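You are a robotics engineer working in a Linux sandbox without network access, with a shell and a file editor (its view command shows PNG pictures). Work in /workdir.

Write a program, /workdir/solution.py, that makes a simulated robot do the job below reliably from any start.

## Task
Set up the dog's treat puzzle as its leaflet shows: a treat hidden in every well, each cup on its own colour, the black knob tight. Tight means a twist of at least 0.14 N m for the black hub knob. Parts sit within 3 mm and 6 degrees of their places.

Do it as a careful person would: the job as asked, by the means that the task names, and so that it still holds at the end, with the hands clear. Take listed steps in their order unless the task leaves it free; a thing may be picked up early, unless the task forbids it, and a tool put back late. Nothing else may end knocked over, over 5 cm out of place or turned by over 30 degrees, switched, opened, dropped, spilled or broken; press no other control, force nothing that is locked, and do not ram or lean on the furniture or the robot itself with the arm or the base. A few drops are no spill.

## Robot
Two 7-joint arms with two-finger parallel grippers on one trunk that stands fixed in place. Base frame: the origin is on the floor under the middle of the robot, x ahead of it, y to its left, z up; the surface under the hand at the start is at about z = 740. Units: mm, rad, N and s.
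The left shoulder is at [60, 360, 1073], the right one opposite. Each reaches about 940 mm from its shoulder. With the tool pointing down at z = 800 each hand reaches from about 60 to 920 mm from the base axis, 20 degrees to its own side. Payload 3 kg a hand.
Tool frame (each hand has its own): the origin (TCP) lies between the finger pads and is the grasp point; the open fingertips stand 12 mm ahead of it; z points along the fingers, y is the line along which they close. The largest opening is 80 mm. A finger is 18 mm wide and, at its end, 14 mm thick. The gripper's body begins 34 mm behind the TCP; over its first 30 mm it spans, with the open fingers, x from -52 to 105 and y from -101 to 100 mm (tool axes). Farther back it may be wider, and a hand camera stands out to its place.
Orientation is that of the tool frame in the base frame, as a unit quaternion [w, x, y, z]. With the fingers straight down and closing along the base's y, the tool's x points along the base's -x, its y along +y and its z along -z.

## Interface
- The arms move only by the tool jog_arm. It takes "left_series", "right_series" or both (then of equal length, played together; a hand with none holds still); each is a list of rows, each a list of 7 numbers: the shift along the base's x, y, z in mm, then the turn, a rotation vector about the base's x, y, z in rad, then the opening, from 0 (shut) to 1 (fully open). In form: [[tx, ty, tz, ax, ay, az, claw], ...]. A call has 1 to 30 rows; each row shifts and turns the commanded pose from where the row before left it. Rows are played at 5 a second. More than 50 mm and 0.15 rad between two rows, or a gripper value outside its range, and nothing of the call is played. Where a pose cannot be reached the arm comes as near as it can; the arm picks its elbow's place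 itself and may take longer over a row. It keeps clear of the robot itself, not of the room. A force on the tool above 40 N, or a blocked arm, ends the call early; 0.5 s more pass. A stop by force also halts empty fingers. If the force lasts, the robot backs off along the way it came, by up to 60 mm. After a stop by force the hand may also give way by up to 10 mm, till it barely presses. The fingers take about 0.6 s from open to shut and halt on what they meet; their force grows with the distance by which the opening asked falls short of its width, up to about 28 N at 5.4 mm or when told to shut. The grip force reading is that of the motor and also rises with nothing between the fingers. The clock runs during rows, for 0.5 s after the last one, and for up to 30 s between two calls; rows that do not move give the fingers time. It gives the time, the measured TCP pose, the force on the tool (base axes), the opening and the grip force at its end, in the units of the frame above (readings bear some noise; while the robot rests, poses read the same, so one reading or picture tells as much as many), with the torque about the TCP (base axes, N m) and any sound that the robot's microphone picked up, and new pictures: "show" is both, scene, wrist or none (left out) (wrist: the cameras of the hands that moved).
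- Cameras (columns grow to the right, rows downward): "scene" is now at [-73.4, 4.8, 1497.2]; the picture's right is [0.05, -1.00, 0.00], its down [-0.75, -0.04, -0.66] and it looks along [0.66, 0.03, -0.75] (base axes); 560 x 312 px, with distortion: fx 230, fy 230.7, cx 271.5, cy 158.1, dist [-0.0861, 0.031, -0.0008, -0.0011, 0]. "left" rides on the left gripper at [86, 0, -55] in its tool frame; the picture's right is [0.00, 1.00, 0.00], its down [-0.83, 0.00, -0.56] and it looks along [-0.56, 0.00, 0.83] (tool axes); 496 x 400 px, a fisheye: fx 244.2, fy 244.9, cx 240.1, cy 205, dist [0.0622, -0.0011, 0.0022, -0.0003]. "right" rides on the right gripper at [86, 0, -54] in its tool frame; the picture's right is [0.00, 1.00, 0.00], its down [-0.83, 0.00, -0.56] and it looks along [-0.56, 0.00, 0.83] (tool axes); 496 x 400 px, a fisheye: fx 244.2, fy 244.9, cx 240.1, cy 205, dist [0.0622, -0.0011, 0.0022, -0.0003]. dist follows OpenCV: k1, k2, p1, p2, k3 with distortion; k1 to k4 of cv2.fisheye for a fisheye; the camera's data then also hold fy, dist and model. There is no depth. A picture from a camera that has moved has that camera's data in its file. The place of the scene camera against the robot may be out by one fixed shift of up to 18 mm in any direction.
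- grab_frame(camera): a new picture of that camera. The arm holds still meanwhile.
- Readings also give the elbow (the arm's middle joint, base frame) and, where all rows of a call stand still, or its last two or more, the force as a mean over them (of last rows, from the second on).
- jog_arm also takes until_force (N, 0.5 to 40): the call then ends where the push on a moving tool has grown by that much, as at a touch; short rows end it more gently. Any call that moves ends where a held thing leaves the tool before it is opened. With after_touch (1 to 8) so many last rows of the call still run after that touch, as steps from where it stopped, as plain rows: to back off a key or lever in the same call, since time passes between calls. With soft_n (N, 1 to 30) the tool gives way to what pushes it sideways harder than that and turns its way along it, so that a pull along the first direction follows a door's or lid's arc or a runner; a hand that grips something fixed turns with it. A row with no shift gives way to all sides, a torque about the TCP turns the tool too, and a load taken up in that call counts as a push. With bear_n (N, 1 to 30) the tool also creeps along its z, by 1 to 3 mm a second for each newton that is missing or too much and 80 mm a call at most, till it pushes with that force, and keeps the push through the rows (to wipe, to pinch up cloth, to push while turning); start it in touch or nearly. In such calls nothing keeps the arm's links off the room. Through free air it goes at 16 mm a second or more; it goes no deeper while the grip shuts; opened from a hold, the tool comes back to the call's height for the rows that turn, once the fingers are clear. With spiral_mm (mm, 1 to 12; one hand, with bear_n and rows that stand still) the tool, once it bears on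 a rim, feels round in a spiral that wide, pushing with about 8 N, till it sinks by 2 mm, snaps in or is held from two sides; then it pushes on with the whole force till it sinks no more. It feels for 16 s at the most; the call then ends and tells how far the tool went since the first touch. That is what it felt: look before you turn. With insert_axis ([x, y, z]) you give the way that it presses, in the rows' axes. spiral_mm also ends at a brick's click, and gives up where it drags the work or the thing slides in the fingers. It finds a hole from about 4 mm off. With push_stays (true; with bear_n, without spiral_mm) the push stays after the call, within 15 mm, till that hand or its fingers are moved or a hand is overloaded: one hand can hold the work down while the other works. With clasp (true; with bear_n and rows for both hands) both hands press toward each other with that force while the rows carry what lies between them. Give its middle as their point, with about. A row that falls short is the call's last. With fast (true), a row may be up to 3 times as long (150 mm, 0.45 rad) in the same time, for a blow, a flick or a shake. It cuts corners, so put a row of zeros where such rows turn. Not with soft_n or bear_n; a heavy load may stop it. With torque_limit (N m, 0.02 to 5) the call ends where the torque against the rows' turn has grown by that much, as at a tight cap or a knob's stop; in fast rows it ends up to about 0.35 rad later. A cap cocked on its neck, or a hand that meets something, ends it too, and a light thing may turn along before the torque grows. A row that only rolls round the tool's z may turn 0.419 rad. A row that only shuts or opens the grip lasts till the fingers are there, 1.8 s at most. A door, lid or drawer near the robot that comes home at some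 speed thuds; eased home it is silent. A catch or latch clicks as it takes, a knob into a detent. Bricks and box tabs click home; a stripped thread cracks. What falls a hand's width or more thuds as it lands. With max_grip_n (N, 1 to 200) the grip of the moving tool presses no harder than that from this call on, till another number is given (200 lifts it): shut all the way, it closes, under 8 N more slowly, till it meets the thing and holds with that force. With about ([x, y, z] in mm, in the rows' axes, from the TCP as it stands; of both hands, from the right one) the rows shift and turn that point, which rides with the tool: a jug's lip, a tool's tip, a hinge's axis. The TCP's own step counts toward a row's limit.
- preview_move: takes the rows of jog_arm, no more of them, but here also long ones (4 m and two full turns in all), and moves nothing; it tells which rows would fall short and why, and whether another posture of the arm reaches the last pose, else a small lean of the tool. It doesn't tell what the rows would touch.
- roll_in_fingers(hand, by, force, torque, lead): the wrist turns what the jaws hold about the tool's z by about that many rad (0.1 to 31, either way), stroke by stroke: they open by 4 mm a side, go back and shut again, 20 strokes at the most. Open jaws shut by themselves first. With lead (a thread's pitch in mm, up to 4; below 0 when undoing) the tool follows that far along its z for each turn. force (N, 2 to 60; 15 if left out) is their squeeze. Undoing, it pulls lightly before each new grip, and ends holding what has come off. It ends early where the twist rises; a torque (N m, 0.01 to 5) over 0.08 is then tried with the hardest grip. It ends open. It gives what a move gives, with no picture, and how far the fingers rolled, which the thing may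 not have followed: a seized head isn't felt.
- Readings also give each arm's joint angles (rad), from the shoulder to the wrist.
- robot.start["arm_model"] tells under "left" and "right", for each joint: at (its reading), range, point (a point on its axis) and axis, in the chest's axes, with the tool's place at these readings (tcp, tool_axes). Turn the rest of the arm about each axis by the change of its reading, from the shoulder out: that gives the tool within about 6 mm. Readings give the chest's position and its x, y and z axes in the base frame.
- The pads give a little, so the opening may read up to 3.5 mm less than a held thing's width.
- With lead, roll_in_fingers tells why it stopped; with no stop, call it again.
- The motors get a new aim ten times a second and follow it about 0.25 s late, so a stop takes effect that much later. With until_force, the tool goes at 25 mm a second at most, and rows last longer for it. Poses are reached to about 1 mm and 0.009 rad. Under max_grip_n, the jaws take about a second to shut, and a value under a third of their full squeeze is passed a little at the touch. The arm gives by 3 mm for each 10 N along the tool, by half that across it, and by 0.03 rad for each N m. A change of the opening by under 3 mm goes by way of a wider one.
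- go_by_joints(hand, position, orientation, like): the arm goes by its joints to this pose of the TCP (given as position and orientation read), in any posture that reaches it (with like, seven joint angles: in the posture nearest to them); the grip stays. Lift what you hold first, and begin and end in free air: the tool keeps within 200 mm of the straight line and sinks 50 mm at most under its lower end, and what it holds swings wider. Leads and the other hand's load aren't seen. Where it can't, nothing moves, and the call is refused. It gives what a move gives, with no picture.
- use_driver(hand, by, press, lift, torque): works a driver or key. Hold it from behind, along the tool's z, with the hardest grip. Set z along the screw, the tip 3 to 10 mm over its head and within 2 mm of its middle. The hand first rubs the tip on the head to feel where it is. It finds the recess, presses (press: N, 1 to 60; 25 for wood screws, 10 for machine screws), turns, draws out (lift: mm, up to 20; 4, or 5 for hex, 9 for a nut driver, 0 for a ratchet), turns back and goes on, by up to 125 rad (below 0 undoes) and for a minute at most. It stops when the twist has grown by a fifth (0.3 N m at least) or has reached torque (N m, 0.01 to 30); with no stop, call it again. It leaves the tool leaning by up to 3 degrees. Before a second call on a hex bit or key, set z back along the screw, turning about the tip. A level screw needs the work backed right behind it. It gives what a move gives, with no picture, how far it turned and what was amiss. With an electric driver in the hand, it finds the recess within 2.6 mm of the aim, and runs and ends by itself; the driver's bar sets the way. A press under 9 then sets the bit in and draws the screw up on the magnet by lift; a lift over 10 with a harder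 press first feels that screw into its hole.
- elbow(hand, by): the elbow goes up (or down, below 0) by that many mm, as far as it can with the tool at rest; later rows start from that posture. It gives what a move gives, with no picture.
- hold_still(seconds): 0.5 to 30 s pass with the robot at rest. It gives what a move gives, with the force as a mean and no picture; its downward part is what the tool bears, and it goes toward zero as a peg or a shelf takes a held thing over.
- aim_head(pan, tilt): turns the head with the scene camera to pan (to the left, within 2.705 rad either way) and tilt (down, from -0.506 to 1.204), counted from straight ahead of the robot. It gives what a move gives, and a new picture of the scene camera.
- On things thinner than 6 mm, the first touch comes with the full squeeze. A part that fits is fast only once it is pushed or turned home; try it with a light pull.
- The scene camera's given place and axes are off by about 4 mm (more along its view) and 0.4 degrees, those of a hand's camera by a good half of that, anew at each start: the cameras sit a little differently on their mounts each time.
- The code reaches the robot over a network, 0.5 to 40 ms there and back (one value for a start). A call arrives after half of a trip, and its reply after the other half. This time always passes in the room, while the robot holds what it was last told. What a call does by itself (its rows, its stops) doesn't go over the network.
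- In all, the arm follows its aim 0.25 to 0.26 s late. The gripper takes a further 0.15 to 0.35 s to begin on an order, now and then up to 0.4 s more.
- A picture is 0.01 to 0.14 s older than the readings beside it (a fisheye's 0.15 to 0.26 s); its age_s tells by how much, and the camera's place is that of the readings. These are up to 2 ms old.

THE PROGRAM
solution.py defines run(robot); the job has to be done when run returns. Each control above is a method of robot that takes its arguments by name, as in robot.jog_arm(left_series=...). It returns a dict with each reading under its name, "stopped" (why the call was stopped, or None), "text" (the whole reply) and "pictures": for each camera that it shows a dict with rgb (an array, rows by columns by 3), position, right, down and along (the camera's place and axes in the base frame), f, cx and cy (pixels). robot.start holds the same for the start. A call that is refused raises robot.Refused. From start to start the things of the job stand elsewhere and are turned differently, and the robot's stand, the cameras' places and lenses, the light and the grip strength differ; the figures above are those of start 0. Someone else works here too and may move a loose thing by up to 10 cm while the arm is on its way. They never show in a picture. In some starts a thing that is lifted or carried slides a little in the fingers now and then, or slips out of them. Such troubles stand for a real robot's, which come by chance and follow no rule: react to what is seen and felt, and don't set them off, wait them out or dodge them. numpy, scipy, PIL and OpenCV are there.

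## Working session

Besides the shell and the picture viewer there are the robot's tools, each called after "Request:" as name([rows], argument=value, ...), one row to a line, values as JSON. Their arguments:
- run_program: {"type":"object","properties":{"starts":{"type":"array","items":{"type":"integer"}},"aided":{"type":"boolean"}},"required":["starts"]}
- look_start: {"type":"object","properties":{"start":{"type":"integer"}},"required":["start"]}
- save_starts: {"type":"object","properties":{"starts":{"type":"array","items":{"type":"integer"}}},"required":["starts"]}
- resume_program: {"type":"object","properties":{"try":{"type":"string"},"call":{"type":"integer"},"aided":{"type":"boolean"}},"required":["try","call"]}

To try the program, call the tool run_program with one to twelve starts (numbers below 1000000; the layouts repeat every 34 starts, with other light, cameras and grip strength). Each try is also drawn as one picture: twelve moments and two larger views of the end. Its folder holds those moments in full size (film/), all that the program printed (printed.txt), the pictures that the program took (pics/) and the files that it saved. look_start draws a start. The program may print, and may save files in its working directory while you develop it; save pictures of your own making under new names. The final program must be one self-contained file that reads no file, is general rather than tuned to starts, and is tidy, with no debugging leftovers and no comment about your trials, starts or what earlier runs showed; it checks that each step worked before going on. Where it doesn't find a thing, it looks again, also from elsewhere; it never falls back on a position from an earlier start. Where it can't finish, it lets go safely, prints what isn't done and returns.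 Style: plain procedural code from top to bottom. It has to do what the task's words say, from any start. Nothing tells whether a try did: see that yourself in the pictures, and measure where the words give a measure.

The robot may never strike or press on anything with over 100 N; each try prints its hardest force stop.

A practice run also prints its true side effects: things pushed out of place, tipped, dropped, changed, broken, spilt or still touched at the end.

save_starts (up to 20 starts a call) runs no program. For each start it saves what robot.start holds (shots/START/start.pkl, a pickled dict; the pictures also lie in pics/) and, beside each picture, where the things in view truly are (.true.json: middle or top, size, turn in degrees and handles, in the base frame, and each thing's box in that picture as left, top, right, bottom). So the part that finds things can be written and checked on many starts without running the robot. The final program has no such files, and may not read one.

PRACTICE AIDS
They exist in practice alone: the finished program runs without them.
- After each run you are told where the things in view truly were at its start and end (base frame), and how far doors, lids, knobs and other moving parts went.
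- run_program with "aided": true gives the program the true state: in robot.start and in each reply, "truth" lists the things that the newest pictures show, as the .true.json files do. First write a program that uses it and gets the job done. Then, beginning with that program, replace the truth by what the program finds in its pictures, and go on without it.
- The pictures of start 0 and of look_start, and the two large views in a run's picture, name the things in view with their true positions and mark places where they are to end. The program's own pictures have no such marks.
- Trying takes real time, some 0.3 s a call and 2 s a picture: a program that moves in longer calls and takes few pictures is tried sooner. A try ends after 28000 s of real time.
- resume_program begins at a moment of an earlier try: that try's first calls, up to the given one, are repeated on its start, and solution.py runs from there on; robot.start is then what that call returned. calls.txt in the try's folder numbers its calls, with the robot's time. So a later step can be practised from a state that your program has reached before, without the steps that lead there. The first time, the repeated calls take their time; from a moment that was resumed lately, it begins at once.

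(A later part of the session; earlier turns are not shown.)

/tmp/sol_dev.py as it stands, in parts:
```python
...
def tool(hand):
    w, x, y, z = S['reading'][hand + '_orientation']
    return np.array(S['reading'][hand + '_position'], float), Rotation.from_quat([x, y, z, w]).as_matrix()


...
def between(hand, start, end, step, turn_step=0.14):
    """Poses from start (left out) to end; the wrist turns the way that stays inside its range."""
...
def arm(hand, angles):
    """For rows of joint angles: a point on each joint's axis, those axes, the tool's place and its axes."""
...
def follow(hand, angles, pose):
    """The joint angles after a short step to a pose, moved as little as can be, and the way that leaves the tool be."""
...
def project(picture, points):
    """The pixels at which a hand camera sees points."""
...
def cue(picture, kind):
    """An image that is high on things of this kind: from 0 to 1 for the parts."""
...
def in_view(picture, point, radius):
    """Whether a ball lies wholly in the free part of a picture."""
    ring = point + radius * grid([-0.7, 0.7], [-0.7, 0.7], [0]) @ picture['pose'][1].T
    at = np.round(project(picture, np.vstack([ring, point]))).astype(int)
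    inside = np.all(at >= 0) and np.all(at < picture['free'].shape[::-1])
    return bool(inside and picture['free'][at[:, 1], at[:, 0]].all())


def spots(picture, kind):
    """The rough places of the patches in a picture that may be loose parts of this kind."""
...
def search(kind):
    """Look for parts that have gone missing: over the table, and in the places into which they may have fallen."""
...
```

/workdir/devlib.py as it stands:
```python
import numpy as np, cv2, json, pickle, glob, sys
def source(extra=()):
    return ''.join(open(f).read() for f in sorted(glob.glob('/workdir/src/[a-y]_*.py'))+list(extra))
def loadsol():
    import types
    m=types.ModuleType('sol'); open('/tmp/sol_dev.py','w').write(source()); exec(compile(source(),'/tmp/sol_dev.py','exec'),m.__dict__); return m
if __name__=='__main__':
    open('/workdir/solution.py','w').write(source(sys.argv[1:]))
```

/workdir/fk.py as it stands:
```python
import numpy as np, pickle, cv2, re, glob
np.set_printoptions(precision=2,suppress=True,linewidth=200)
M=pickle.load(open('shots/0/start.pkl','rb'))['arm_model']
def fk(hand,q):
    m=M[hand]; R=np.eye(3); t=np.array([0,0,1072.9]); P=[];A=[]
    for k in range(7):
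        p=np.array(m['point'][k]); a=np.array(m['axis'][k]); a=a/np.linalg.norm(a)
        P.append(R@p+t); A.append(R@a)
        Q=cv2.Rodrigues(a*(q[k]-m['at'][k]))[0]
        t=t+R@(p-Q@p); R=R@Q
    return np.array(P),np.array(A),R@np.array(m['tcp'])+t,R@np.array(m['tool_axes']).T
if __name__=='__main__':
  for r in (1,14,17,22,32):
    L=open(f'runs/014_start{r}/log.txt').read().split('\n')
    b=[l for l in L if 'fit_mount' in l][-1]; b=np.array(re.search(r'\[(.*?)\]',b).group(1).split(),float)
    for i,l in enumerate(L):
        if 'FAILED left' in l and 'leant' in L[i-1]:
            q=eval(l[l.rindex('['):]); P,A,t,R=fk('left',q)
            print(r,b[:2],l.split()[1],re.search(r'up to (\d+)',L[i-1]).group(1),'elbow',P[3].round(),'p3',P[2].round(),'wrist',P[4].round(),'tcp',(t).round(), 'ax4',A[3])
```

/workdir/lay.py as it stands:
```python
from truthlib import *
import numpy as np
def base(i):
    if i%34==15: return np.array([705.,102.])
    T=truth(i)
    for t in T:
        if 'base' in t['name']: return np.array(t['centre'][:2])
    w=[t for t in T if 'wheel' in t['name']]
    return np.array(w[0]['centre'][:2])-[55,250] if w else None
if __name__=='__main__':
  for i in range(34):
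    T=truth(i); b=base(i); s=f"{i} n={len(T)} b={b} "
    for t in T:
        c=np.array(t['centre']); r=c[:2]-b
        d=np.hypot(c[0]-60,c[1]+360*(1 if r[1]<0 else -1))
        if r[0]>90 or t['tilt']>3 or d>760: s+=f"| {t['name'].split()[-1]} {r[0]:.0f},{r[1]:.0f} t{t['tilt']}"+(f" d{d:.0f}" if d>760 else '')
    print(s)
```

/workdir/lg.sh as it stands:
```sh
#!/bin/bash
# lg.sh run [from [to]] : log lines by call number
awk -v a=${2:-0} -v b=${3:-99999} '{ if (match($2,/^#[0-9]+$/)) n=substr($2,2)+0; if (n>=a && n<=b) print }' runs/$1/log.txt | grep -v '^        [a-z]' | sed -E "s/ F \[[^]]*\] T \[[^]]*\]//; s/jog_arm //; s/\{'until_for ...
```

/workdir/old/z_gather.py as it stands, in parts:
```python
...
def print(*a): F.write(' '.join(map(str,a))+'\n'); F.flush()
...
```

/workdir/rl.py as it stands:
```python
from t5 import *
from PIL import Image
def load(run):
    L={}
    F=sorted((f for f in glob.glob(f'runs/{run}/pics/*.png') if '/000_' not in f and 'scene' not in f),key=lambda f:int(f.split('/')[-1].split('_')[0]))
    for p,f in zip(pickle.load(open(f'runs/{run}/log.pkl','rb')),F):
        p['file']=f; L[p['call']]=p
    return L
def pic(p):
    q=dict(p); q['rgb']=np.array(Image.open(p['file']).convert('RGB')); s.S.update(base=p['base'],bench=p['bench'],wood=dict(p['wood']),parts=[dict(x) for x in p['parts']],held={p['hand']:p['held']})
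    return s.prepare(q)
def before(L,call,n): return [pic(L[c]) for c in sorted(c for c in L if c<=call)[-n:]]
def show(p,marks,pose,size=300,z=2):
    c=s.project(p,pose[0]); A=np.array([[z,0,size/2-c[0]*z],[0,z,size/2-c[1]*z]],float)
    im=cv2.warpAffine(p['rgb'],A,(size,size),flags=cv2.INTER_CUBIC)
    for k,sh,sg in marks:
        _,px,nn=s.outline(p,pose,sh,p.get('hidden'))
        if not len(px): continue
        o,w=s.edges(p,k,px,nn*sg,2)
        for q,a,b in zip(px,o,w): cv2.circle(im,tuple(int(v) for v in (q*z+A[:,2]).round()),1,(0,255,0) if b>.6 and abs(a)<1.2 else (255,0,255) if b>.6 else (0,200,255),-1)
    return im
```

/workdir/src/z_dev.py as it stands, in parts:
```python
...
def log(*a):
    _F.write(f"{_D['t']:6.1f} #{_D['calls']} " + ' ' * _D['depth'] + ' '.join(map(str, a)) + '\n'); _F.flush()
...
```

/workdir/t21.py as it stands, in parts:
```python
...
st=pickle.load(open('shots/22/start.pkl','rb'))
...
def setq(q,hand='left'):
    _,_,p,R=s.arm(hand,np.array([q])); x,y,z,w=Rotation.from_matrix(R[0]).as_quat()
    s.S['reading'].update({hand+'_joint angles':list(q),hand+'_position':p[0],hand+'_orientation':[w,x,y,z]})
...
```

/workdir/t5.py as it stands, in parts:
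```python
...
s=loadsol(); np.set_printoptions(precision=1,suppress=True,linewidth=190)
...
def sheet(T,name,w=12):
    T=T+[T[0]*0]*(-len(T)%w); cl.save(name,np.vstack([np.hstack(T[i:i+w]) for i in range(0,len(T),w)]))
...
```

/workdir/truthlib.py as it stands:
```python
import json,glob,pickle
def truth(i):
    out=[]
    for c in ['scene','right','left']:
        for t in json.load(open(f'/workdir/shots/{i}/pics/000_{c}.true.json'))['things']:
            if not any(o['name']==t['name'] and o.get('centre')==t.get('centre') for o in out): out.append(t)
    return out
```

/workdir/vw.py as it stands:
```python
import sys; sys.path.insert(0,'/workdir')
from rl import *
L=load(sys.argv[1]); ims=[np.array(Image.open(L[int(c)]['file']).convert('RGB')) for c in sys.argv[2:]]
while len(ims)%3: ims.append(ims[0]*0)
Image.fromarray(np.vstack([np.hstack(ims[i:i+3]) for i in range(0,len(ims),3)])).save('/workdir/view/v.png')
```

View /workdir/view/v.png

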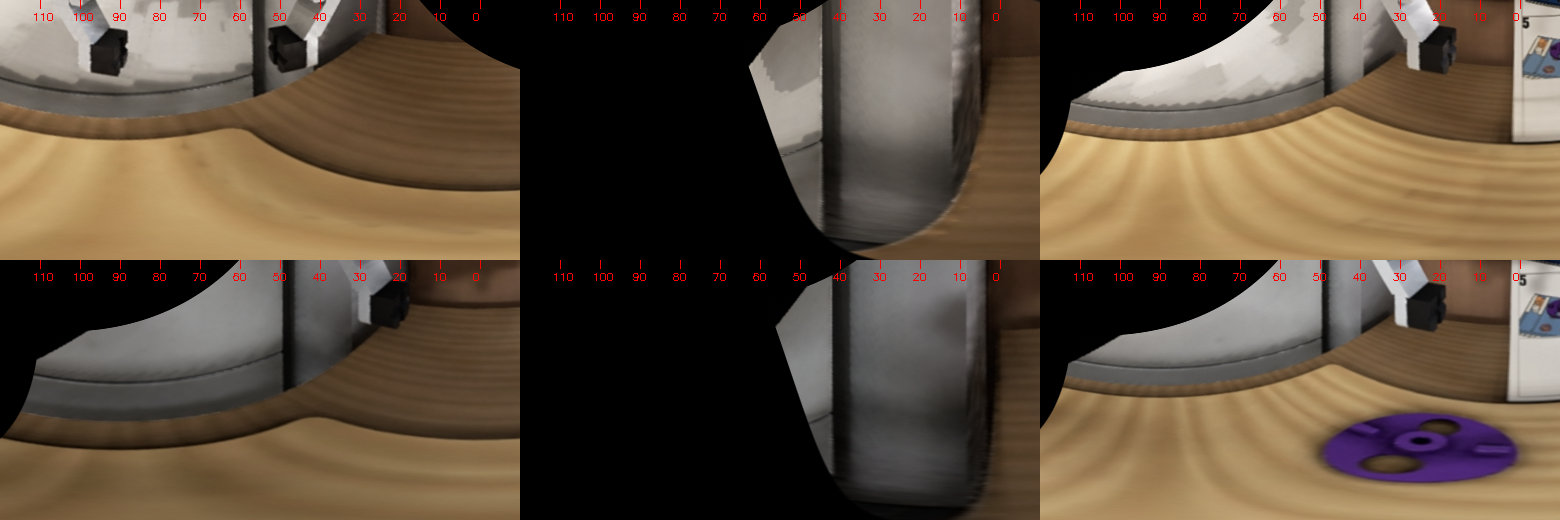

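```bash
cd /workdir; python3 - <<'E'
import glob,re,numpy as np
R={}
for f in glob.glob('runs/01[78]*/log.txt'):
    L=open(f).read().split('\n'); kind=None
    for i,l in enumerate(L):
        m=re.search(r'bring (\w+)',l)
        if m: kind=m.group(1)
        m=re.search(r'lower -> (\S+) \(\[(.*?)\]',l)
        if m:
            p=np.array(m.group(2).split(),float)
            if abs(p[0])<100 and abs(p[1])<120: R.setdefault((kind,round(p[2])),[]).append((float(m.group(1)),'TOUCH' in L[i-1]))
for k,v in sorted(R.items()):
    a=np.array(v); print(k,len(v),np.percentile(a[:,0],[0,25,50,75,100]).round(1),'touch',a[:,1].mean().round(2))
E
grep -n 'bring peg' runs/018_start49/log.txt | head -4
```

```text
('cover', 15) 33 [-1.3 -0.3  0.1  0.7  7.8] touch 0.67
('green', 17) 12 [-0.6 -0.3 -0.2  0.3  5.6] touch 0.58
('knob', 37) 12 [-0.7 -0.6 -0.2  0.1  1.8] touch 1.0
('peg', 6) 19 [-0.6  0.7  0.9  1.5 15.4] touch 0.84
('peg', 9) 11 [-1.7 -1.2 -0.3  9.4 12.6] touch 0.36
('peg', 12) 2 [-1.7 -1.4 -1.1 -0.8 -0.5] touch 0.0
('red', 17) 13 [-0.7 -0.6 -0.5 -0.2  5.2] touch 0.38
('treat', 2) 19 [-2.7 -1.3 -1.  -0.9 -0.4] touch 0.26
('treat', 3) 9 [-1.7 -1.6 -1.4 -1.2 -1. ] touch 0.11
('treat', 8) 25 [-1.4 -0.3 -0.1  0.1  0.6] touch 0.44
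('treat', 10) 15 [-2.  -1.6 -1.3 -0.8 -0.1] touch 0.0
('treat', 12) 19 [-1.9 -1.  -0.4 -0.2  0.3] touch 0.26
('treat', 14) 11 [-2.4 -1.8 -1.5 -0.9 -0.6] touch 0.09
('wheel', 10) 15 [-0.8 -0.3 -0.3 -0.  19. ] touch 0.6
('yellow', 17) 11 [-0.8 -0.4 -0.2  0.   0.3] touch 0.91
147: 549.2 #433 bring peg [12 95  6] barred 0
160: 597.5 #477 bring peg [ 12 -95   6] barred 0
244: 973.1 #639 bring peg [12 95  6] barred 0
382:1471.6 #957 bring peg [12 95  6] barred 0
```

```bash
cd /workdir; W=200 ./lg.sh 018_start49 433 530 | grep -v PREVIEW; echo ...;  W=200 ./lg.sh 018_start49 606 720 | grep -v PREVIEW | head -60
```

```text
#433 follow_base -> True [705. 101.5 775.9] y0.07 [86 76]
#433 offset_of -> treat ([-2.5 -0.6 -0.7] l1 y0.0) [70 74] fill0.93 goal-true err[ 1. 0.5 -0.1] t0 y-108.0
#433 offset_of -> treat ([-0.1 0.1 -1.2] l1 y0.0) [57 57] fill0.70 goal-true err[ 0. -0.5 -0.1] t0 y-107.0
#433 offset_of -> treat ([-0.1 0.2 -1.1] l0 y-0.0) [54 43] fill0.42 goal-true err[ 0. -0.4 -0.1] t0 y-84.0
#433 offset_of -> treat ([-0.8 0.5 -1.1] l1 y0.0) [45 68] fill0.71 goal-true err[-0.6 -0.6 -0.1] t0 y129.0
#433 offset_of -> treat ([-1.3 2.1 0.1] l1 y-0.0) [62 48] fill0.84 goal-true err[ 0.4 -1.6 -0.1] t0 y7.0
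#433 offset_of -> cover ([ 0.7 -0.2 -0.4] l1 y0.2) [0 0] fill0.98 goal-true err[-1.1 -0.5 -0.1] t0 y-90.0
#433 offset_of -> cover ([ 0.3 -0.6 0.2] l0 y5.8) [0 0] fill0.97 goal-true err[-0.9 0.5 -0.1] t0 y-90.0
#433 bring peg [12 95 6] barred 0
#439 inspect -> left peg([ -30. -215.2 -4. ] l0 y0.0) s1.71 err[-0.1 -0.7 0.9] t0 y-90.0
#439 make_plan -> left ([ -30. -215.2 13.5] l0 y-90.0) o41 None
#442 still_there -> [-0.1 0.3 0.1] err[-0.2 -0.4 1. ] t0 y-90.0 [81 81 76] fill0.75
#449 pick -> True w22.0 [peg ([-0.6 0. 17.9] l0 y-90.0)]
#460 check_hold -> ([-1.5 -0.2 20.1] l0 y-90.0) pitch0.3 err[ 1.2 -0.2 -1.2] t1 y0.0 [48] [66] [66] [66]
#460 follow_base -> True [705. 101.1 775.9] y0.04 [74]
#462 > uf4 [10.7 94.4 39.3] w 22.0 TOUCH 
#462 lower -> 13.2 ([12. 94.6 6. ] l0 y90.0) xy[ 0.1 -0.4]
#469 > uf4 [10.7 94.5 25.5] w 22.0 TOUCH 
#469 lower -> -0.6 ([12. 94.6 6. ] l0 y90.0) xy[ 0. -0.3]
#477 follow_base -> True [705. 101.4 775.9] y0.08 [90 78]
#477 offset_of -> peg ([-0.6 -0.6 1.9] l2 y0.0) [98 94] fill1.00 goal-true err[-0.1 0.4 -0.1] t0 y0.0
#477 bring peg [ 12 -95 6] barred 0
#483 inspect -> left peg([-184.9 -324.4 -5.1] l0 y0.0) s1.80 err[-0. -0.9 -0.2] t0 y45.0
#483 make_plan -> left ([-184.9 -324.4 12.4] l0 y-90.0) o41 None
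#486 still_there -> [-0.1 0. 0.4] err[-0.2 -0.9 0.2] t0 y45.0 [82 85 83] fill0.67
#491 pick -> True w21.9 [peg ([-0.2 0. 17.6] l0 y-90.0)]
#503 check_hold -> ([-0.3 0.1 17.5] l0 y-90.0) pitch-0.1 err[ 0.6 -0.1 -0.2] t1 y104.0 [54] [55] [54] [55]
#503 follow_base -> True [705.1 101.8 775.9] y-0.13 [74]
#510 lower -> 0.5 ([ 12. -94.8 6. ] l0 y59.9) xy[0.5 0. ]
#518 follow_base -> True [704.8 101.7 775.9] y0.03 [89 71]
#518 offset_of -> peg ([-0.1 0.2 0.4] l2 y0.0) [94 82] fill0.85 goal-true err[-0.1 -0.3 -0.1] t0 y104.0
#518 review
#524 follow_base -> True [704.6 101.5 775.9] y0.05 [76 73]
#524 offset_of -> treat ([-2.4 -0.5 -0.8] l2 y0.0) [69 81] fill0.90 goal-true err[ 0.6 0.5 -0.1] t0 y-108.0
#524 offset_of -> treat ([-0.5 0.3 -0.8] l1 y0.0) [64 57] fill0.95 goal-true err[-0.4 -0.5 -0.1] t0 y-107.0
#524 offset_of -> treat None [46 43] fill0.34 goal-true err[-0.4 -0.4 -0.1] t0 y-84.0
#530 follow_base -> True [704.8 101.5 775.9] y0.02 [81 82]
#530 offset_of -> treat ([ 0.4 -0.4 -1.3] l2 y-0.0) [52 52] fill0.66 goal-true err[-0.2 -0.5 -0.1] t0 y-84.0
#530 offset_of -> treat ([-0.1 -1. -1.4] l1 y-0.0) [76 50] fill0.88 goal-true err[-0.8 -0.5 -0.1] t0 y129.0
#530 offset_of -> treat ([-0.5 1.3 -1.9] l0 y-0.0) [57 76] fill0.88 goal-true err[ 0.2 -1.5 -0.1] t0 y7.0
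#530 offset_of -> cover ([ 0.4 -0.2 -0.4] l1 y-0.7) [0 0] fill0.79 goal-true err[-1.2 -0.5 -0.1] t0 y-90.0
#530 offset_of -> cover ([ 0.9 -1.3 -0.9] l0 y1.1) [0 0] fill0.81 goal-true err[-0.1 0.5 -0.1] t0 y-90.0
#530 offset_of -> peg ([-0.3 -0.4 1.1] l0 y-0.0) [98 57] fill0.99 goal-true err[-0.2 0.5 -0.1] t0 y0.0
#530 offset_of -> peg ([-0.3 0.5 1.3] l0 y0.0) [32 99] fill0.99 goal-true err[-0.1 -0.5 -0.1] t0 y104.0
#530 bring wheel [ 0 0 10] barred 0
...
#606 > roll_in_fingers {'hand': 'left', 'by': 31, 'force': 20, 'torque': 0.2, 'lead': 1.2} [-1.5 -0. 34. ] w 42.7 | STOP stops so far: 1, the hardest at 40 N / fingers rolled: 5.637 / strokes: 4 / sto
#614 follow_base -> True [703.6 103.3 775.9] y-0.02 [72 72]
#614 offset_of -> knob ([0.1 0.1 0.1] l0 y-0.0) [71 64] fill0.72 goal-true err[-0.4 -0.8 -0.1] t0 y-22.0
#614 review
#620 follow_base -> True [703.6 103.5 775.9] y-0.03 [75 79]
#620 offset_of -> treat ([-2.3 -2. 2. ] l1 y0.0) [52 58] fill0.66 goal-true err[-1.1 -0.5 -0.1] t0 y129.0
#620 offset_of -> treat ([ 0.5 0.7 -0.5] l1 y-0.0) [82 81] fill0.77 goal-true err[-0. -1.5 -0.1] t0 y7.0
#620 offset_of -> cover ([-0.1 -0.9 -0.4] l1 y-1.5) [0 0] fill0.96 goal-true err[-0.4 0.5 -0.1] t0 y-90.0
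#620 offset_of -> cover ([ 0. -0.1 -0.7] l1 y-1.2) [0 0] fill0.96 goal-true err[-0.5 -0.5 -0.1] t0 y-90.0
#620 offset_of -> peg ([-1.4 7.8 -2.1] l2 y0.0) [62 92] fill0.99 goal-true err[ 0.6 -5.5 -0.1] t15 y-10.0
#626 follow_base -> True [703.7 103.4 775.9] y-0.05 [79 77]
#626 offset_of -> peg ([-1.2 7.2 -0.8] l1 y0.0) [60 90] fill0.98 goal-true err[ 0.8 -5.6 -0.1] t15 y-10.0
#631 swing_elbow -> left 3 [0.26, 0.48, -0.02, 2.29, 0.27, 0.03, -2.62] got [0.309, 0.394, -0.073, 2.309, 0.258, 0.093, -2.606]
#633 follow_base -> True [703.8 103.1 775.9] y0.02 [80 75]
#633 offset_of -> peg ([-0.9 5.6 2.3] l0 y0.0) [84 83] fill0.98 goal-true err[ 0.8 -5.9 -0.1] t15 y-10.0
#636 follow_base -> True [703.8 103.2 775.9] y0.02 [73 72]
#636 offset_of -> peg ([-0.8 6. 0.9] l2 y0.0) [88 61] fill0.96 goal-true err[ 0.7 -5.8 -0.1] t15 y-10.0
#639 follow_base -> True [704.1 103.4 775.9] y-0.01 [77 75]
#639 offset_of -> peg ([-0.4 5.8 1.1] l1 y0.0) [60 94] fill0.97 goal-true err[ 1.1 -5.6 -0.1] t15 y-10.0
#639 check -> NOT SET peg (12, 95, 6)
#639 offset_of -> peg ([-0.5 1. -0.5] l0 y0.0) [62 58] fill0.96 goal-true err[ 1. -0.6 -0.1] t0 y99.0
#639 offset_of -> wheel ([-1.1 -0.1 1.2] l1 y0.2) [60 63] fill0.84 goal-true err[ 1.1 -0.6 -0.1] t0 y-90.0
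#639 offset_of -> treat ([-0.4 -0.2 -1.4] l1 y-0.0) [79 50] fill0.73 goal-true err[ 0.1 -0.6 -0.1] t0 y-85.0
#639 offset_of -> knob ([-0.4 0.2 -0.3] l0 y-0.0) [87 81] fill0.71 goal-true err[ 0.1 -0.6 -0.1] t0 y-22.0
#639 bring peg [12 95 6] barred 0
#651 swing_elbow -> left 2 [0.49, 0.49, 0.03, 2.36, 0.45, -0.42, -3.36] got [0.52, 0.485, -0.016, 2.365, 0.414, -0.414, -3.313]
#661 swing_elbow -> left 3 [-0.98, -0.35, 0.94, 3.08, 0.81, 0.38, -0.23] got [-1.267, -0.583, 1.33, 3.032, 1.176, 0.613, -0.463]
#667 swing_elbow -> left 2 [-0.74, -0.25, 0.51, 3.08, 0.42, 0.3, -2.38] got [-1.201, -0.377, 1.131, 3.032, 0.913, 0.435, -2.704]
#670 swing_elbow -> left 2 [-0.74, -0.25, 0.51, 3.08, 0.42, 0.3, -2.37] got [-1.201, -0.377, 1.131, 3.032, 0.913, 0.435, -2.704]
#677 swing_elbow -> left 3 [-1.05, -0.18, 0.68, 3.0, 0.38, 0.31, 0.66] got [-1.082, -0.187, 0.716, 2.997, 0.405, 0.309, 0.639]
#679 inspect -> left GONE peg([-453.5 394.6 -14. ] l0 y0.0) s1.74 err[-463.6 292.1 -20.1] t15 y-10.0
#679 search peg
#679 survey
#684 swing_elbow -> left 3 [-0.14, -0.2, -0.35, 3.05, -0.26, 0.29, 0.78] got [0.22, -0.246, -0.819, 3.033, -0.602, 0.33, 1.005]
#686 swing_elbow -> left 1 [0.02, -0.21, -0.56, 3.05, -0.42, 0.3, 0.88] got [0.218, -0.246, -0.817, 3.033, -0.6, 0.33, 1.005]
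```

```bash
cd /workdir; W=260 ./lg.sh 018_start49 530 614 | grep -v 'PREVIEW\|offset_of -> [tc]' | head -40; export OMP_NUM_THREADS=1; python3 -c "
from rl import *
L=load('018_start49')
for c in sorted(L):
    if 520<c<640:
        T=[t for t in L[c]['truth'] or [] if 'peg' in t['name'] and 'centre' in t and t['centre'][1]>150]
        print(c,[(t['centre'],t['tilt']) for t in T],np.round(L[c]['tool'][0]-L[c]['bench'][0]))
"
```

```text
#530 follow_base -> True [704.8 101.5 775.9] y0.02 [81 82]
#530 offset_of -> peg ([-0.3 -0.4 1.1] l0 y-0.0) [98 57] fill0.99 goal-true err[-0.2 0.5 -0.1] t0 y0.0
#530 offset_of -> peg ([-0.3 0.5 1.3] l0 y0.0) [32 99] fill0.99 goal-true err[-0.1 -0.5 -0.1] t0 y104.0
#530 bring wheel [ 0 0 10] barred 0
#536 inspect -> left wheel([-203.2 111.2 -18.3] l9 y113.8) s1.86 err[-0.3 -0.3 -0.4] t9 y-156.0
#536 make_plan -> left ([-204.7 111.1 -8.4] l9 y-126.2) o45 None
#539 still_there -> [-0. -0.1 -0.1] err[-0.3 -0.3 -0.5] t9 y-156.0 [77 80 76] fill0.87
#545 pick -> True w25.4 [wheel ([-0.2 0. 9.7] l0 y120.0)]
#548 check_hold -> ([-0. -0.2 10. ] l1 y119.8) pitch0.2 err[-0.4 -0.3 -0.2] t1 y-90.0 [83] [83] [83] [83]
#548 follow_base -> True [704.2 101.7 775.9] y-0.04 [72]
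#551 > uf4 [-0.5 0.3 19.7] w 25.4 TOUCH 
#551 lower -> -0.2 ([-0.7 0.2 10. ] l0 y180.0) xy[-0.1 -0. ]
#559 follow_base -> True [704.9 101.5 775.9] y0.13 [77 63]
#559 offset_of -> wheel ([-0.7 -0.2 0.6] l1 y-0.2) [59 55] fill0.85 goal-true err[ 0.9 -0.5 -0.1] t0 y-90.0
#559 review
#565 follow_base -> True [705.2 101.8 775.9] y0.13 [76 64]
#565 offset_of -> peg ([ 0. -0.3 0.9] l0 y0.0) [98 57] fill0.99 goal-true err[ 0. 0.8 -0.1] t0 y0.0
#565 offset_of -> peg ([-0.1 -0.3 1.3] l0 y-0.0) [42 96] fill1.00 goal-true err[ 0.4 -0.2 -0.1] t0 y104.0
#571 follow_base -> True [705. 101.4 775.9] y0.07 [73 79]
#571 offset_of -> wheel ([-0.2 0.2 1.4] l1 y0.5) [62 56] fill0.84 goal-true err[ 0.9 -0.6 -0.1] t0 y-90.0
#571 bring knob [ 0. 0. 37.] barred 0
#571 make_plan -> left ([-205.2 -210.1 -16.6] l37 y180.0) o48 [([-159.9 -200.1 -18.5] l0 y0.0) [-15 -7.5 0 7.5 15]]
#577 inspect -> left knob([-204.9 -212.8 -21.7] l24 y-173.9) s1.94 err[ 0. -0.2 0.2] t24 y50.0
#577 make_plan -> left ([-207.8 -213.1 -15.3] l24 y-158.9) o48 None
#581 still_there -> [ 0.1 -0.2 -0.8] err[ 0.1 -0.5 -0.6] t24 y50.0 [84 82 89] fill0.91
#588 pick -> True w27.8 [knob ([-0.3 0. 7.4] l0 y15.0)]
#591 check_hold -> ([-0.3 -0.2 7.6] l0 y15.0) pitch-0.3 err[-0.3 -0.9 -0.5] t1 y146.0 [76] [79] [80] [7]
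#591 follow_base -> True [703. 101.5 775.9] y-0.39 [72]
#596 > uf4 [-1.1 -0.2 46.4] w 27.8 TOUCH 
#596 lower -> 1.8 ([-1.9 -0. 37. ] l0 y-75.4) xy[ 0.7 -0.6]
#596 screw_home left [0 0 30] 7.0
#597 > roll_in_fingers {'hand': 'left', 'by': 3, 'force': 20, 'torque': 0.2, 'lead': 1.2} [-1.1 0.9 46.2] w 43.9 | None stops so far: 1, the hardest at 40 N / fingers rolled: 3.002 / strokes: 2
#600 > roll_in_fingers {'hand': 'left', 'by': 31, 'force': 20, 'torque': 0.2, 'lead': 1.2} [-0.4 0.1 39.2] w 43.5 | None stops so far: 1, the hardest at 40 N / fingers rolled: 15.708 / strokes: 6
#603 > roll_in_fingers {'hand': 'left', 'by': 31, 'force': 20, 'torque': 0.2, 'lead': 1.2} [-0.3 -0. 37.7] w 42.5 | None stops so far: 1, the hardest at 40 N / fingers rolled: 15.708 / strokes: 6
#606 > roll_in_fingers {'hand': 'left', 'by': 31, 'force': 20, 'torque': 0.2, 'lead': 1.2} [-1.5 -0. 34. ] w 42.7 | STOP stops so far: 1, the hardest at 40 N / fingers rolled: 5.637 / strokes: 4 / stopped: the twist at the wrist rose to the torque asked for
#614 follow_base -> True [703.6 103.3 775.9] y-0.02 [72 72]
#614 offset_of -> knob ([0.1 0.1 0.1] l0 y-0.0) [71 64] fill0.72 goal-true err[-0.4 -0.8 -0.1] t0 y-22.0
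#614 review
521 [([717.0, 196.0, 782.0], 0)] [-30.  30. 125.]
524 [([717.0, 196.0, 782.0], 0)] [-31. -95. 126.]
527 [([717.0, 196.0, 782.0], 0)] [74. -1. 59.]
530 [([717.0, 196.0, 782.0], 0)] [74.  0. 57.]
533 [([717.0, 196.0, 782.0], 0)] [-199.  122.   65.]
536 [([717.0, 196.0, 782.0], 0)] [-277.   82.   65.]
539 [([717.0, 196.0, 782.0], 0)] [-209.  113.   30.]
548 [([717.0, 196.0, 782.0], 0)] [-1. -2. 68.]
556 [([717.0, 196.0, 782.0], 0)] [ 0.  0. 78.]
559 [([717.0, 196.0, 782.0], 0)] [-26. -71.  75.]
562 [([717.0, 196.0, 782.0], 0)] [-31.  27. 127.]
565 [([717.0, 196.0, 782.0], 0)] [-31. -93. 124.]
568 [([717.0, 196.0, 782.0], 0)] [76.  1. 58.]
571 [([717.0, 196.0, 782.0], 0)] [76.  0. 60.]
574 [([717.0, 196.0, 782.0], 0)] [-213. -216.   57.]
577 [([717.0, 196.0, 782.0], 0)] [-131. -250.   56.]
581 [([717.0, 196.0, 782.0], 0)] [-209. -209.   21.]
591 [([717.0, 196.0, 782.0], 0)] [-0. -0. 64.]
611 [([715.0, 204.0, 782.0], 15)] [-2.  1. 97.]
614 [([715.0, 204.0, 782.0], 15)] [-57.  49.  98.]
617 [([715.0, 204.0, 782.0], 15)] [ 36.  18. 125.]
620 [([715.0, 204.0, 782.0], 15)] [-76.  69. 124.]
623 [([715.0, 204.0, 782.0], 15)] [-26.  44.  99.]
626 [([715.0, 204.0, 782.0], 15)] [-70. 141.  45.]
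633 [([715.0, 204.0, 782.0], 15)] [-21.   8. 121.]
636 [([715.0, 204.0, 782.0], 15)] [ 44.  87. 123.]
639 [([715.0, 204.0, 782.0], 15)] [-90.  27.  90.]
```

```bash
cd /workdir; export OMP_NUM_THREADS=1; python3 vw.py 018_start49 591 611 614 626 633 636; sed -n '588,612p' runs/018_start49/calls.txt | tr '\n' ';'; cat runs/018_start49/printed.txt
```

```text
588 749.6 s jog_arm;589 749.8 s preview_move;590 755.1 s jog_arm;591 755.1 s grab_frame;592 756.7 s jog_arm;593 757.6 s jog_arm;594 758.5 s jog_arm;595 759.4 s jog_arm;596 761.6 s jog_arm;597 769.6 s roll_in_fingers;598 770.3 s jog_arm;599 771.4 s jog_arm;600 834.2 s roll_in_fingers;601 834.9 s jog_arm;602 835.6 s jog_arm;603 897.6 s roll_in_fingers;604 898.9 s jog_arm;605 899.7 s jog_arm;606 936.6 s roll_in_fingers;607 937.8 s jog_arm;608 939.1 s jog_arm;609 939.4 s preview_move;610 941.3 s jog_arm;611 941.3 s grab_frame;612 941.7 s preview_move;Not done: 1 x peg not in place, 1 x green cup not in place, 1 x yellow cup not in place, 1 x red cup not in place.
```

View /workdir/view/v.png

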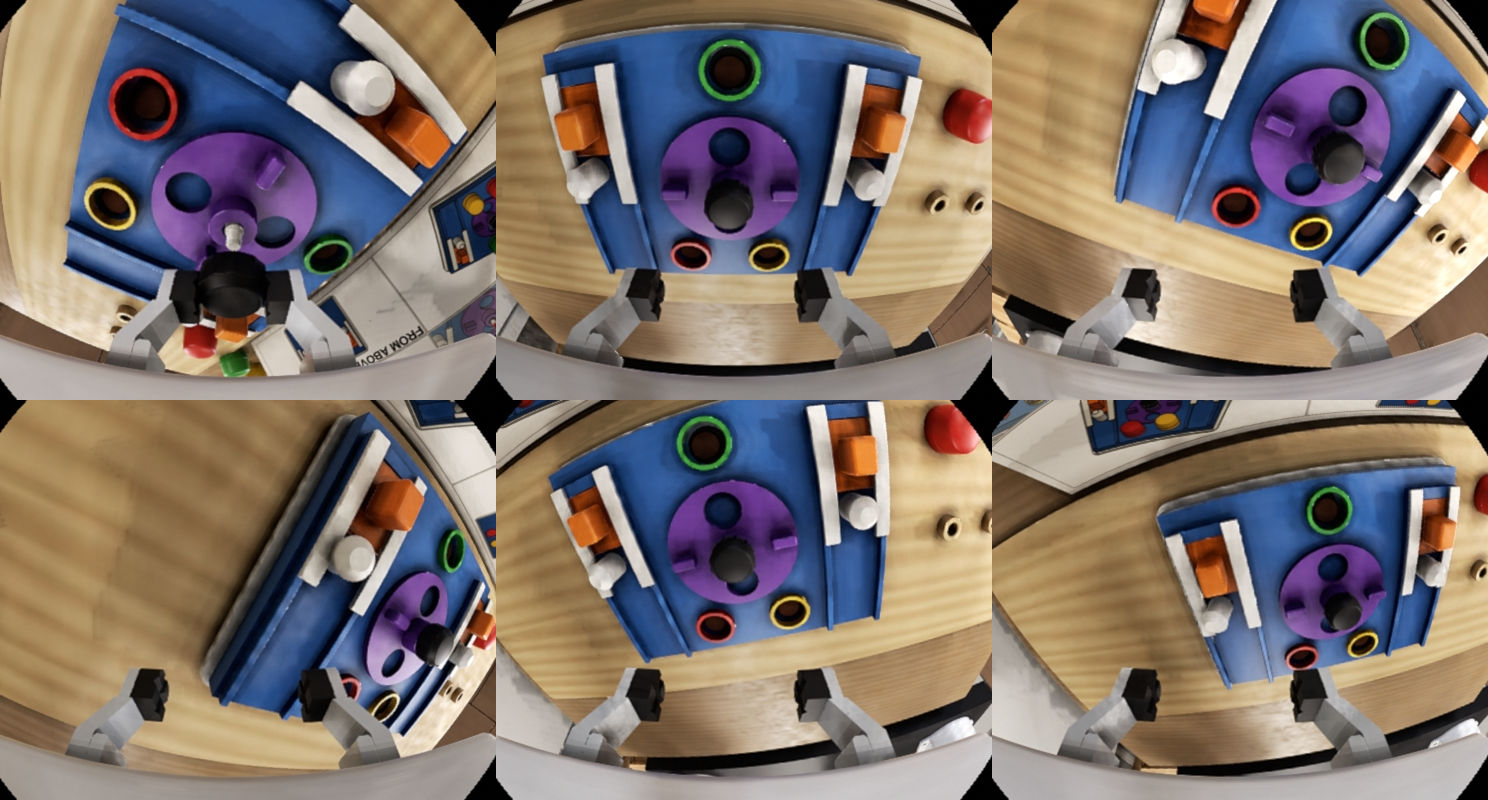

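```bash
cd /workdir; export OMP_NUM_THREADS=1; cat > t26.py <<'E'
from rl import *
L=load('018_start45'); c0=np.array([846,-417,762.]); T=[]
print([t for t in L[sorted(L)[8]]['truth'] if 'peg' in t['name']])
for c in sorted(L):
    P=L[c]
    if P['hand']=='right' and np.linalg.norm(P['pose'][0]-c0)<400:
        p=pic(P)
        if s.in_view(p,c0,12) and len(T)<24:
            px=s.project(p,c0); A=np.array([[1.5,0,75-px[0]*1.5],[0,1.5,75-px[1]*1.5]])
            T+= [cv2.warpAffine(p['rgb'],A,(150,150)),cv2.cvtColor((255*cv2.warpAffine(s.cue(p,'peg'),A,(150,150))).astype(np.uint8),8)]
            print(c,np.round(p['pose'][0]-P['bench'][0]),[np.round(q-c0) for q in s.spots(p,'peg') if np.linalg.norm(q-c0)<60])
sheet(T,'view/v.png',8)
E
python3 t26.py
```

```text
[{'name': 'white locking peg', 'centre': [846.0, -417.0, 762.0], 'size': [23.0, 23.0, 44.0], 'yaw': 52.0, 'tilt': 0, 'foot_top_z': [740.0, 784.0]}, {'name': 'white locking peg', 'centre': [568.0, -193.0, 771.0], 'size': [23.0, 23.0, 44.0], 'yaw': -110.0, 'tilt': 0, 'foot_top_z': [749.0, 793.0]}]
25 [ 205. -329.  206.] []
28 [ 111. -448.  166.] [array([2., 4., 0.])]
31 [ -55. -200.  256.] []
625 [  53. -334.  144.] [array([ 5., 37., -0.])]
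628 [ 128. -446.  137.] [array([ 1.,  3., -0.])]
634 [-109. -308.  254.] []
1109 [  94. -310.  131.] []
1117 [ 166. -430.  120.] [array([-3.,  1., -0.])]
1222 [  36. -332.  168.] [array([ 4., 37., -0.])]
1225 [ 123. -465.  161.] [array([ 1.,  4., -0.])]
1228 [-108. -308.  254.] [array([-8., 38.,  9.])]
1255 [  55. -343.  144.] []
```

View /workdir/view/v.png

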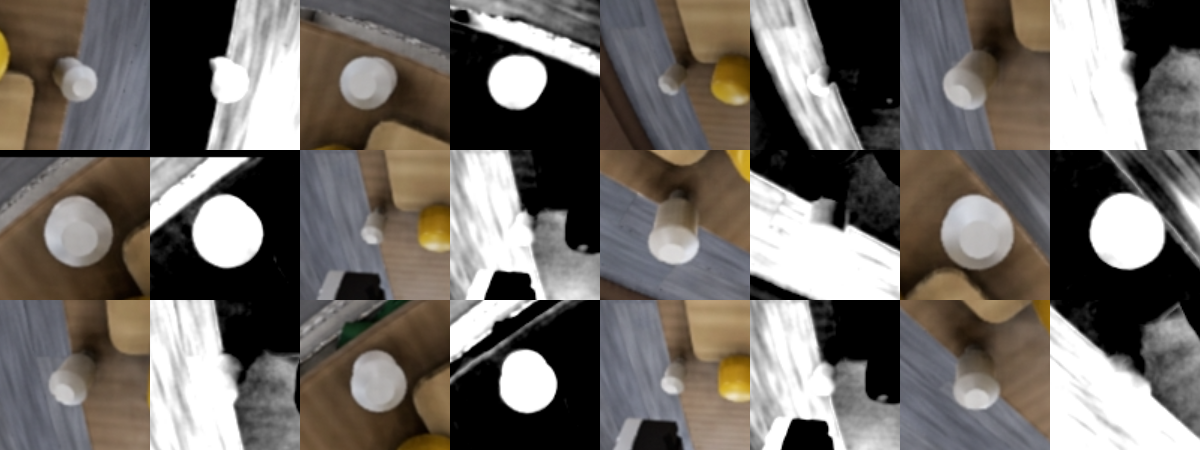

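```bash
cd /workdir; export OMP_NUM_THREADS=1; cat > t27.py <<'E'
from lay import base; from truthlib import truth; import numpy as np
for i in range(34):
    b=base(i); o=[]
    for t in truth(i):
        if 'centre' not in t: continue
        c=np.array(t['centre'][:2])-b[:2]
        d=min(430-abs(c[1]),310-c[0],c[0]+455)
        k=t['name'].split()[-1]
        if k in('peg','knob','treat','cup','cover','wheel') and (d<45 or (k=='peg' and (d<70 or t['tilt']>3 or c[0]>100))): o.append(f"{k}{np.round(c)}t{t['tilt']}")
    print(i,np.round(b[:2]),*o)
E
python3 t27.py 2>&1 | tail -36; W=200 ./lg.sh 018_start67 | grep -n 'peg' | head -12
```

```text
0 [655. 102.]
1 [655.   2.] peg[ 128. -268.]t0 peg[ 127. -325.]t87
2 [705.  52.] peg[ 123. -415.]t0
3 [755.  52.] peg[ 130. -340.]t0
4 [655.   2.] cup[ 242. -395.]t0 peg[ 218. -278.]t0
5 [655.  52.]
6 [755.   2.] peg[ 123. -333.]t0
7 [655. -48.]
8 [705.  52.]
9 [755. 152.]
10 [655. 152.]
11 [705.   2.] peg[ 141. -419.]t0
12 [705.   2.]
13 [705.   2.]
14 [705.  52.] peg[ 166. -262.]t87
15 [705. 102.]
16 [655.  52.]
17 [655.   2.]
18 [655.  52.] peg[ 138. -418.]t0
19 [755.  52.]
20 [655.  52.]
21 [755. 102.]
22 [655. -48.] peg[-238.  -38.]t87
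23 [655. -48.]
24 [655.   2.] peg[ 161. -281.]t0
25 [705. -48.]
26 [705. 152.] peg[ 142. -299.]t0
27 [705. 102.] peg[ 172. -258.]t0
28 [755. 102.]
29 [705. 152.]
30 [705.   2.] peg[ 165. -289.]t0
31 [655.  52.] peg[ 149. -306.]t0
32 [705.   2.] peg[ 222. -367.]t0
33 [705. -48.] peg[ 248. -259.]t0 peg[ 133. -366.]t0
134:#461 bring peg [12 95 6] barred 0
135:#467 inspect -> right peg([ 133.6 -365.7 -5. ] l0 y0.0) s1.81 err[-0.2 0.7 0. ] t0 y-65.0
138:#477 pick -> True w21.8 [peg ([-0.1 -0. 17.9] l0 y45.0)]
143:#503 offset_of -> peg ([-0.3 -0.2 1.7] l2 y0.0) [98 97] fill0.98 goal-true err[-0.5 0.5 0. ] t0 y-80.0
144:#503 bring peg [ 12 -95 6] barred 0
146:#510 inspect -> right peg([ 248.8 -258.6 -14. ] l0 y0.0) s1.99 err[0.1 0.8 0. ] t0 y78.0
148:#510 bring peg [ 12 -95 6] barred 0
150:#516 inspect -> right peg([ 248.8 -258.6 -14. ] l0 y0.0) s1.97 err[0.1 0.8 0. ] t0 y78.0
152:#516 bring peg [ 12 -95 6] barred 0
154:#522 inspect -> right peg([ 248.8 -258.7 -14. ] l0 y0.0) s2.00 err[0.1 0.7 0. ] t0 y78.0
156:#522 bring peg [ 12 -95 6] barred 0
158:#528 inspect -> right peg([ 248.7 -258.9 -14. ] l0 y0.0) s1.99 err[0. 0.5 0. ] t0 y78.0
```

```bash
cd /workdir; export OMP_NUM_THREADS=1; cp -r src old/src_018; cat > t28.py <<'E'
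from t21 import *
import glob
for h,sd in (('left',1),('right',-1)):
    q=np.array([st[h+'_joint angles']]); setq(q[0],h)
    for pose in s.between(h,s.tool(h),(np.array([420.,300*sd,1250]),s.DOWN),10)+[(np.array([420.,300*sd,1250]),s.DOWN)]*5: q=s.follow(h,q,pose)[0]
    print(h,q)
for h,sd in (('left',1),('right',-1)):
    R=np.array([0.17*sd,-0.5,0,2.0,0,1.65,0.17*sd]); print(s.arm(h,R[None])[2:],s.arm(h,R[None])[0][0,3])
E
python3 t28.py
```

```text
left [[ 0.37 -0.6  -0.14  2.18 -0.08  1.56  0.25]]
right [[ 0.08 -0.59  0.06  2.18  0.04  1.55  0.13]]
(array([[ 438.83,  294.81, 1291.46]]), array([[[-1.  ,  0.  , -0.01],
        [ 0.  ,  1.  ,  0.  ],
        [ 0.01,  0.  , -1.  ]]])) [ -17.9   373.25 1389.75]
(array([[ 438.73, -425.19, 1291.57]]), array([[[-1.  ,  0.  , -0.01],
        [ 0.  ,  1.  ,  0.  ],
        [ 0.01,  0.  , -1.  ]]])) [ -18.06 -346.69 1389.76]
```

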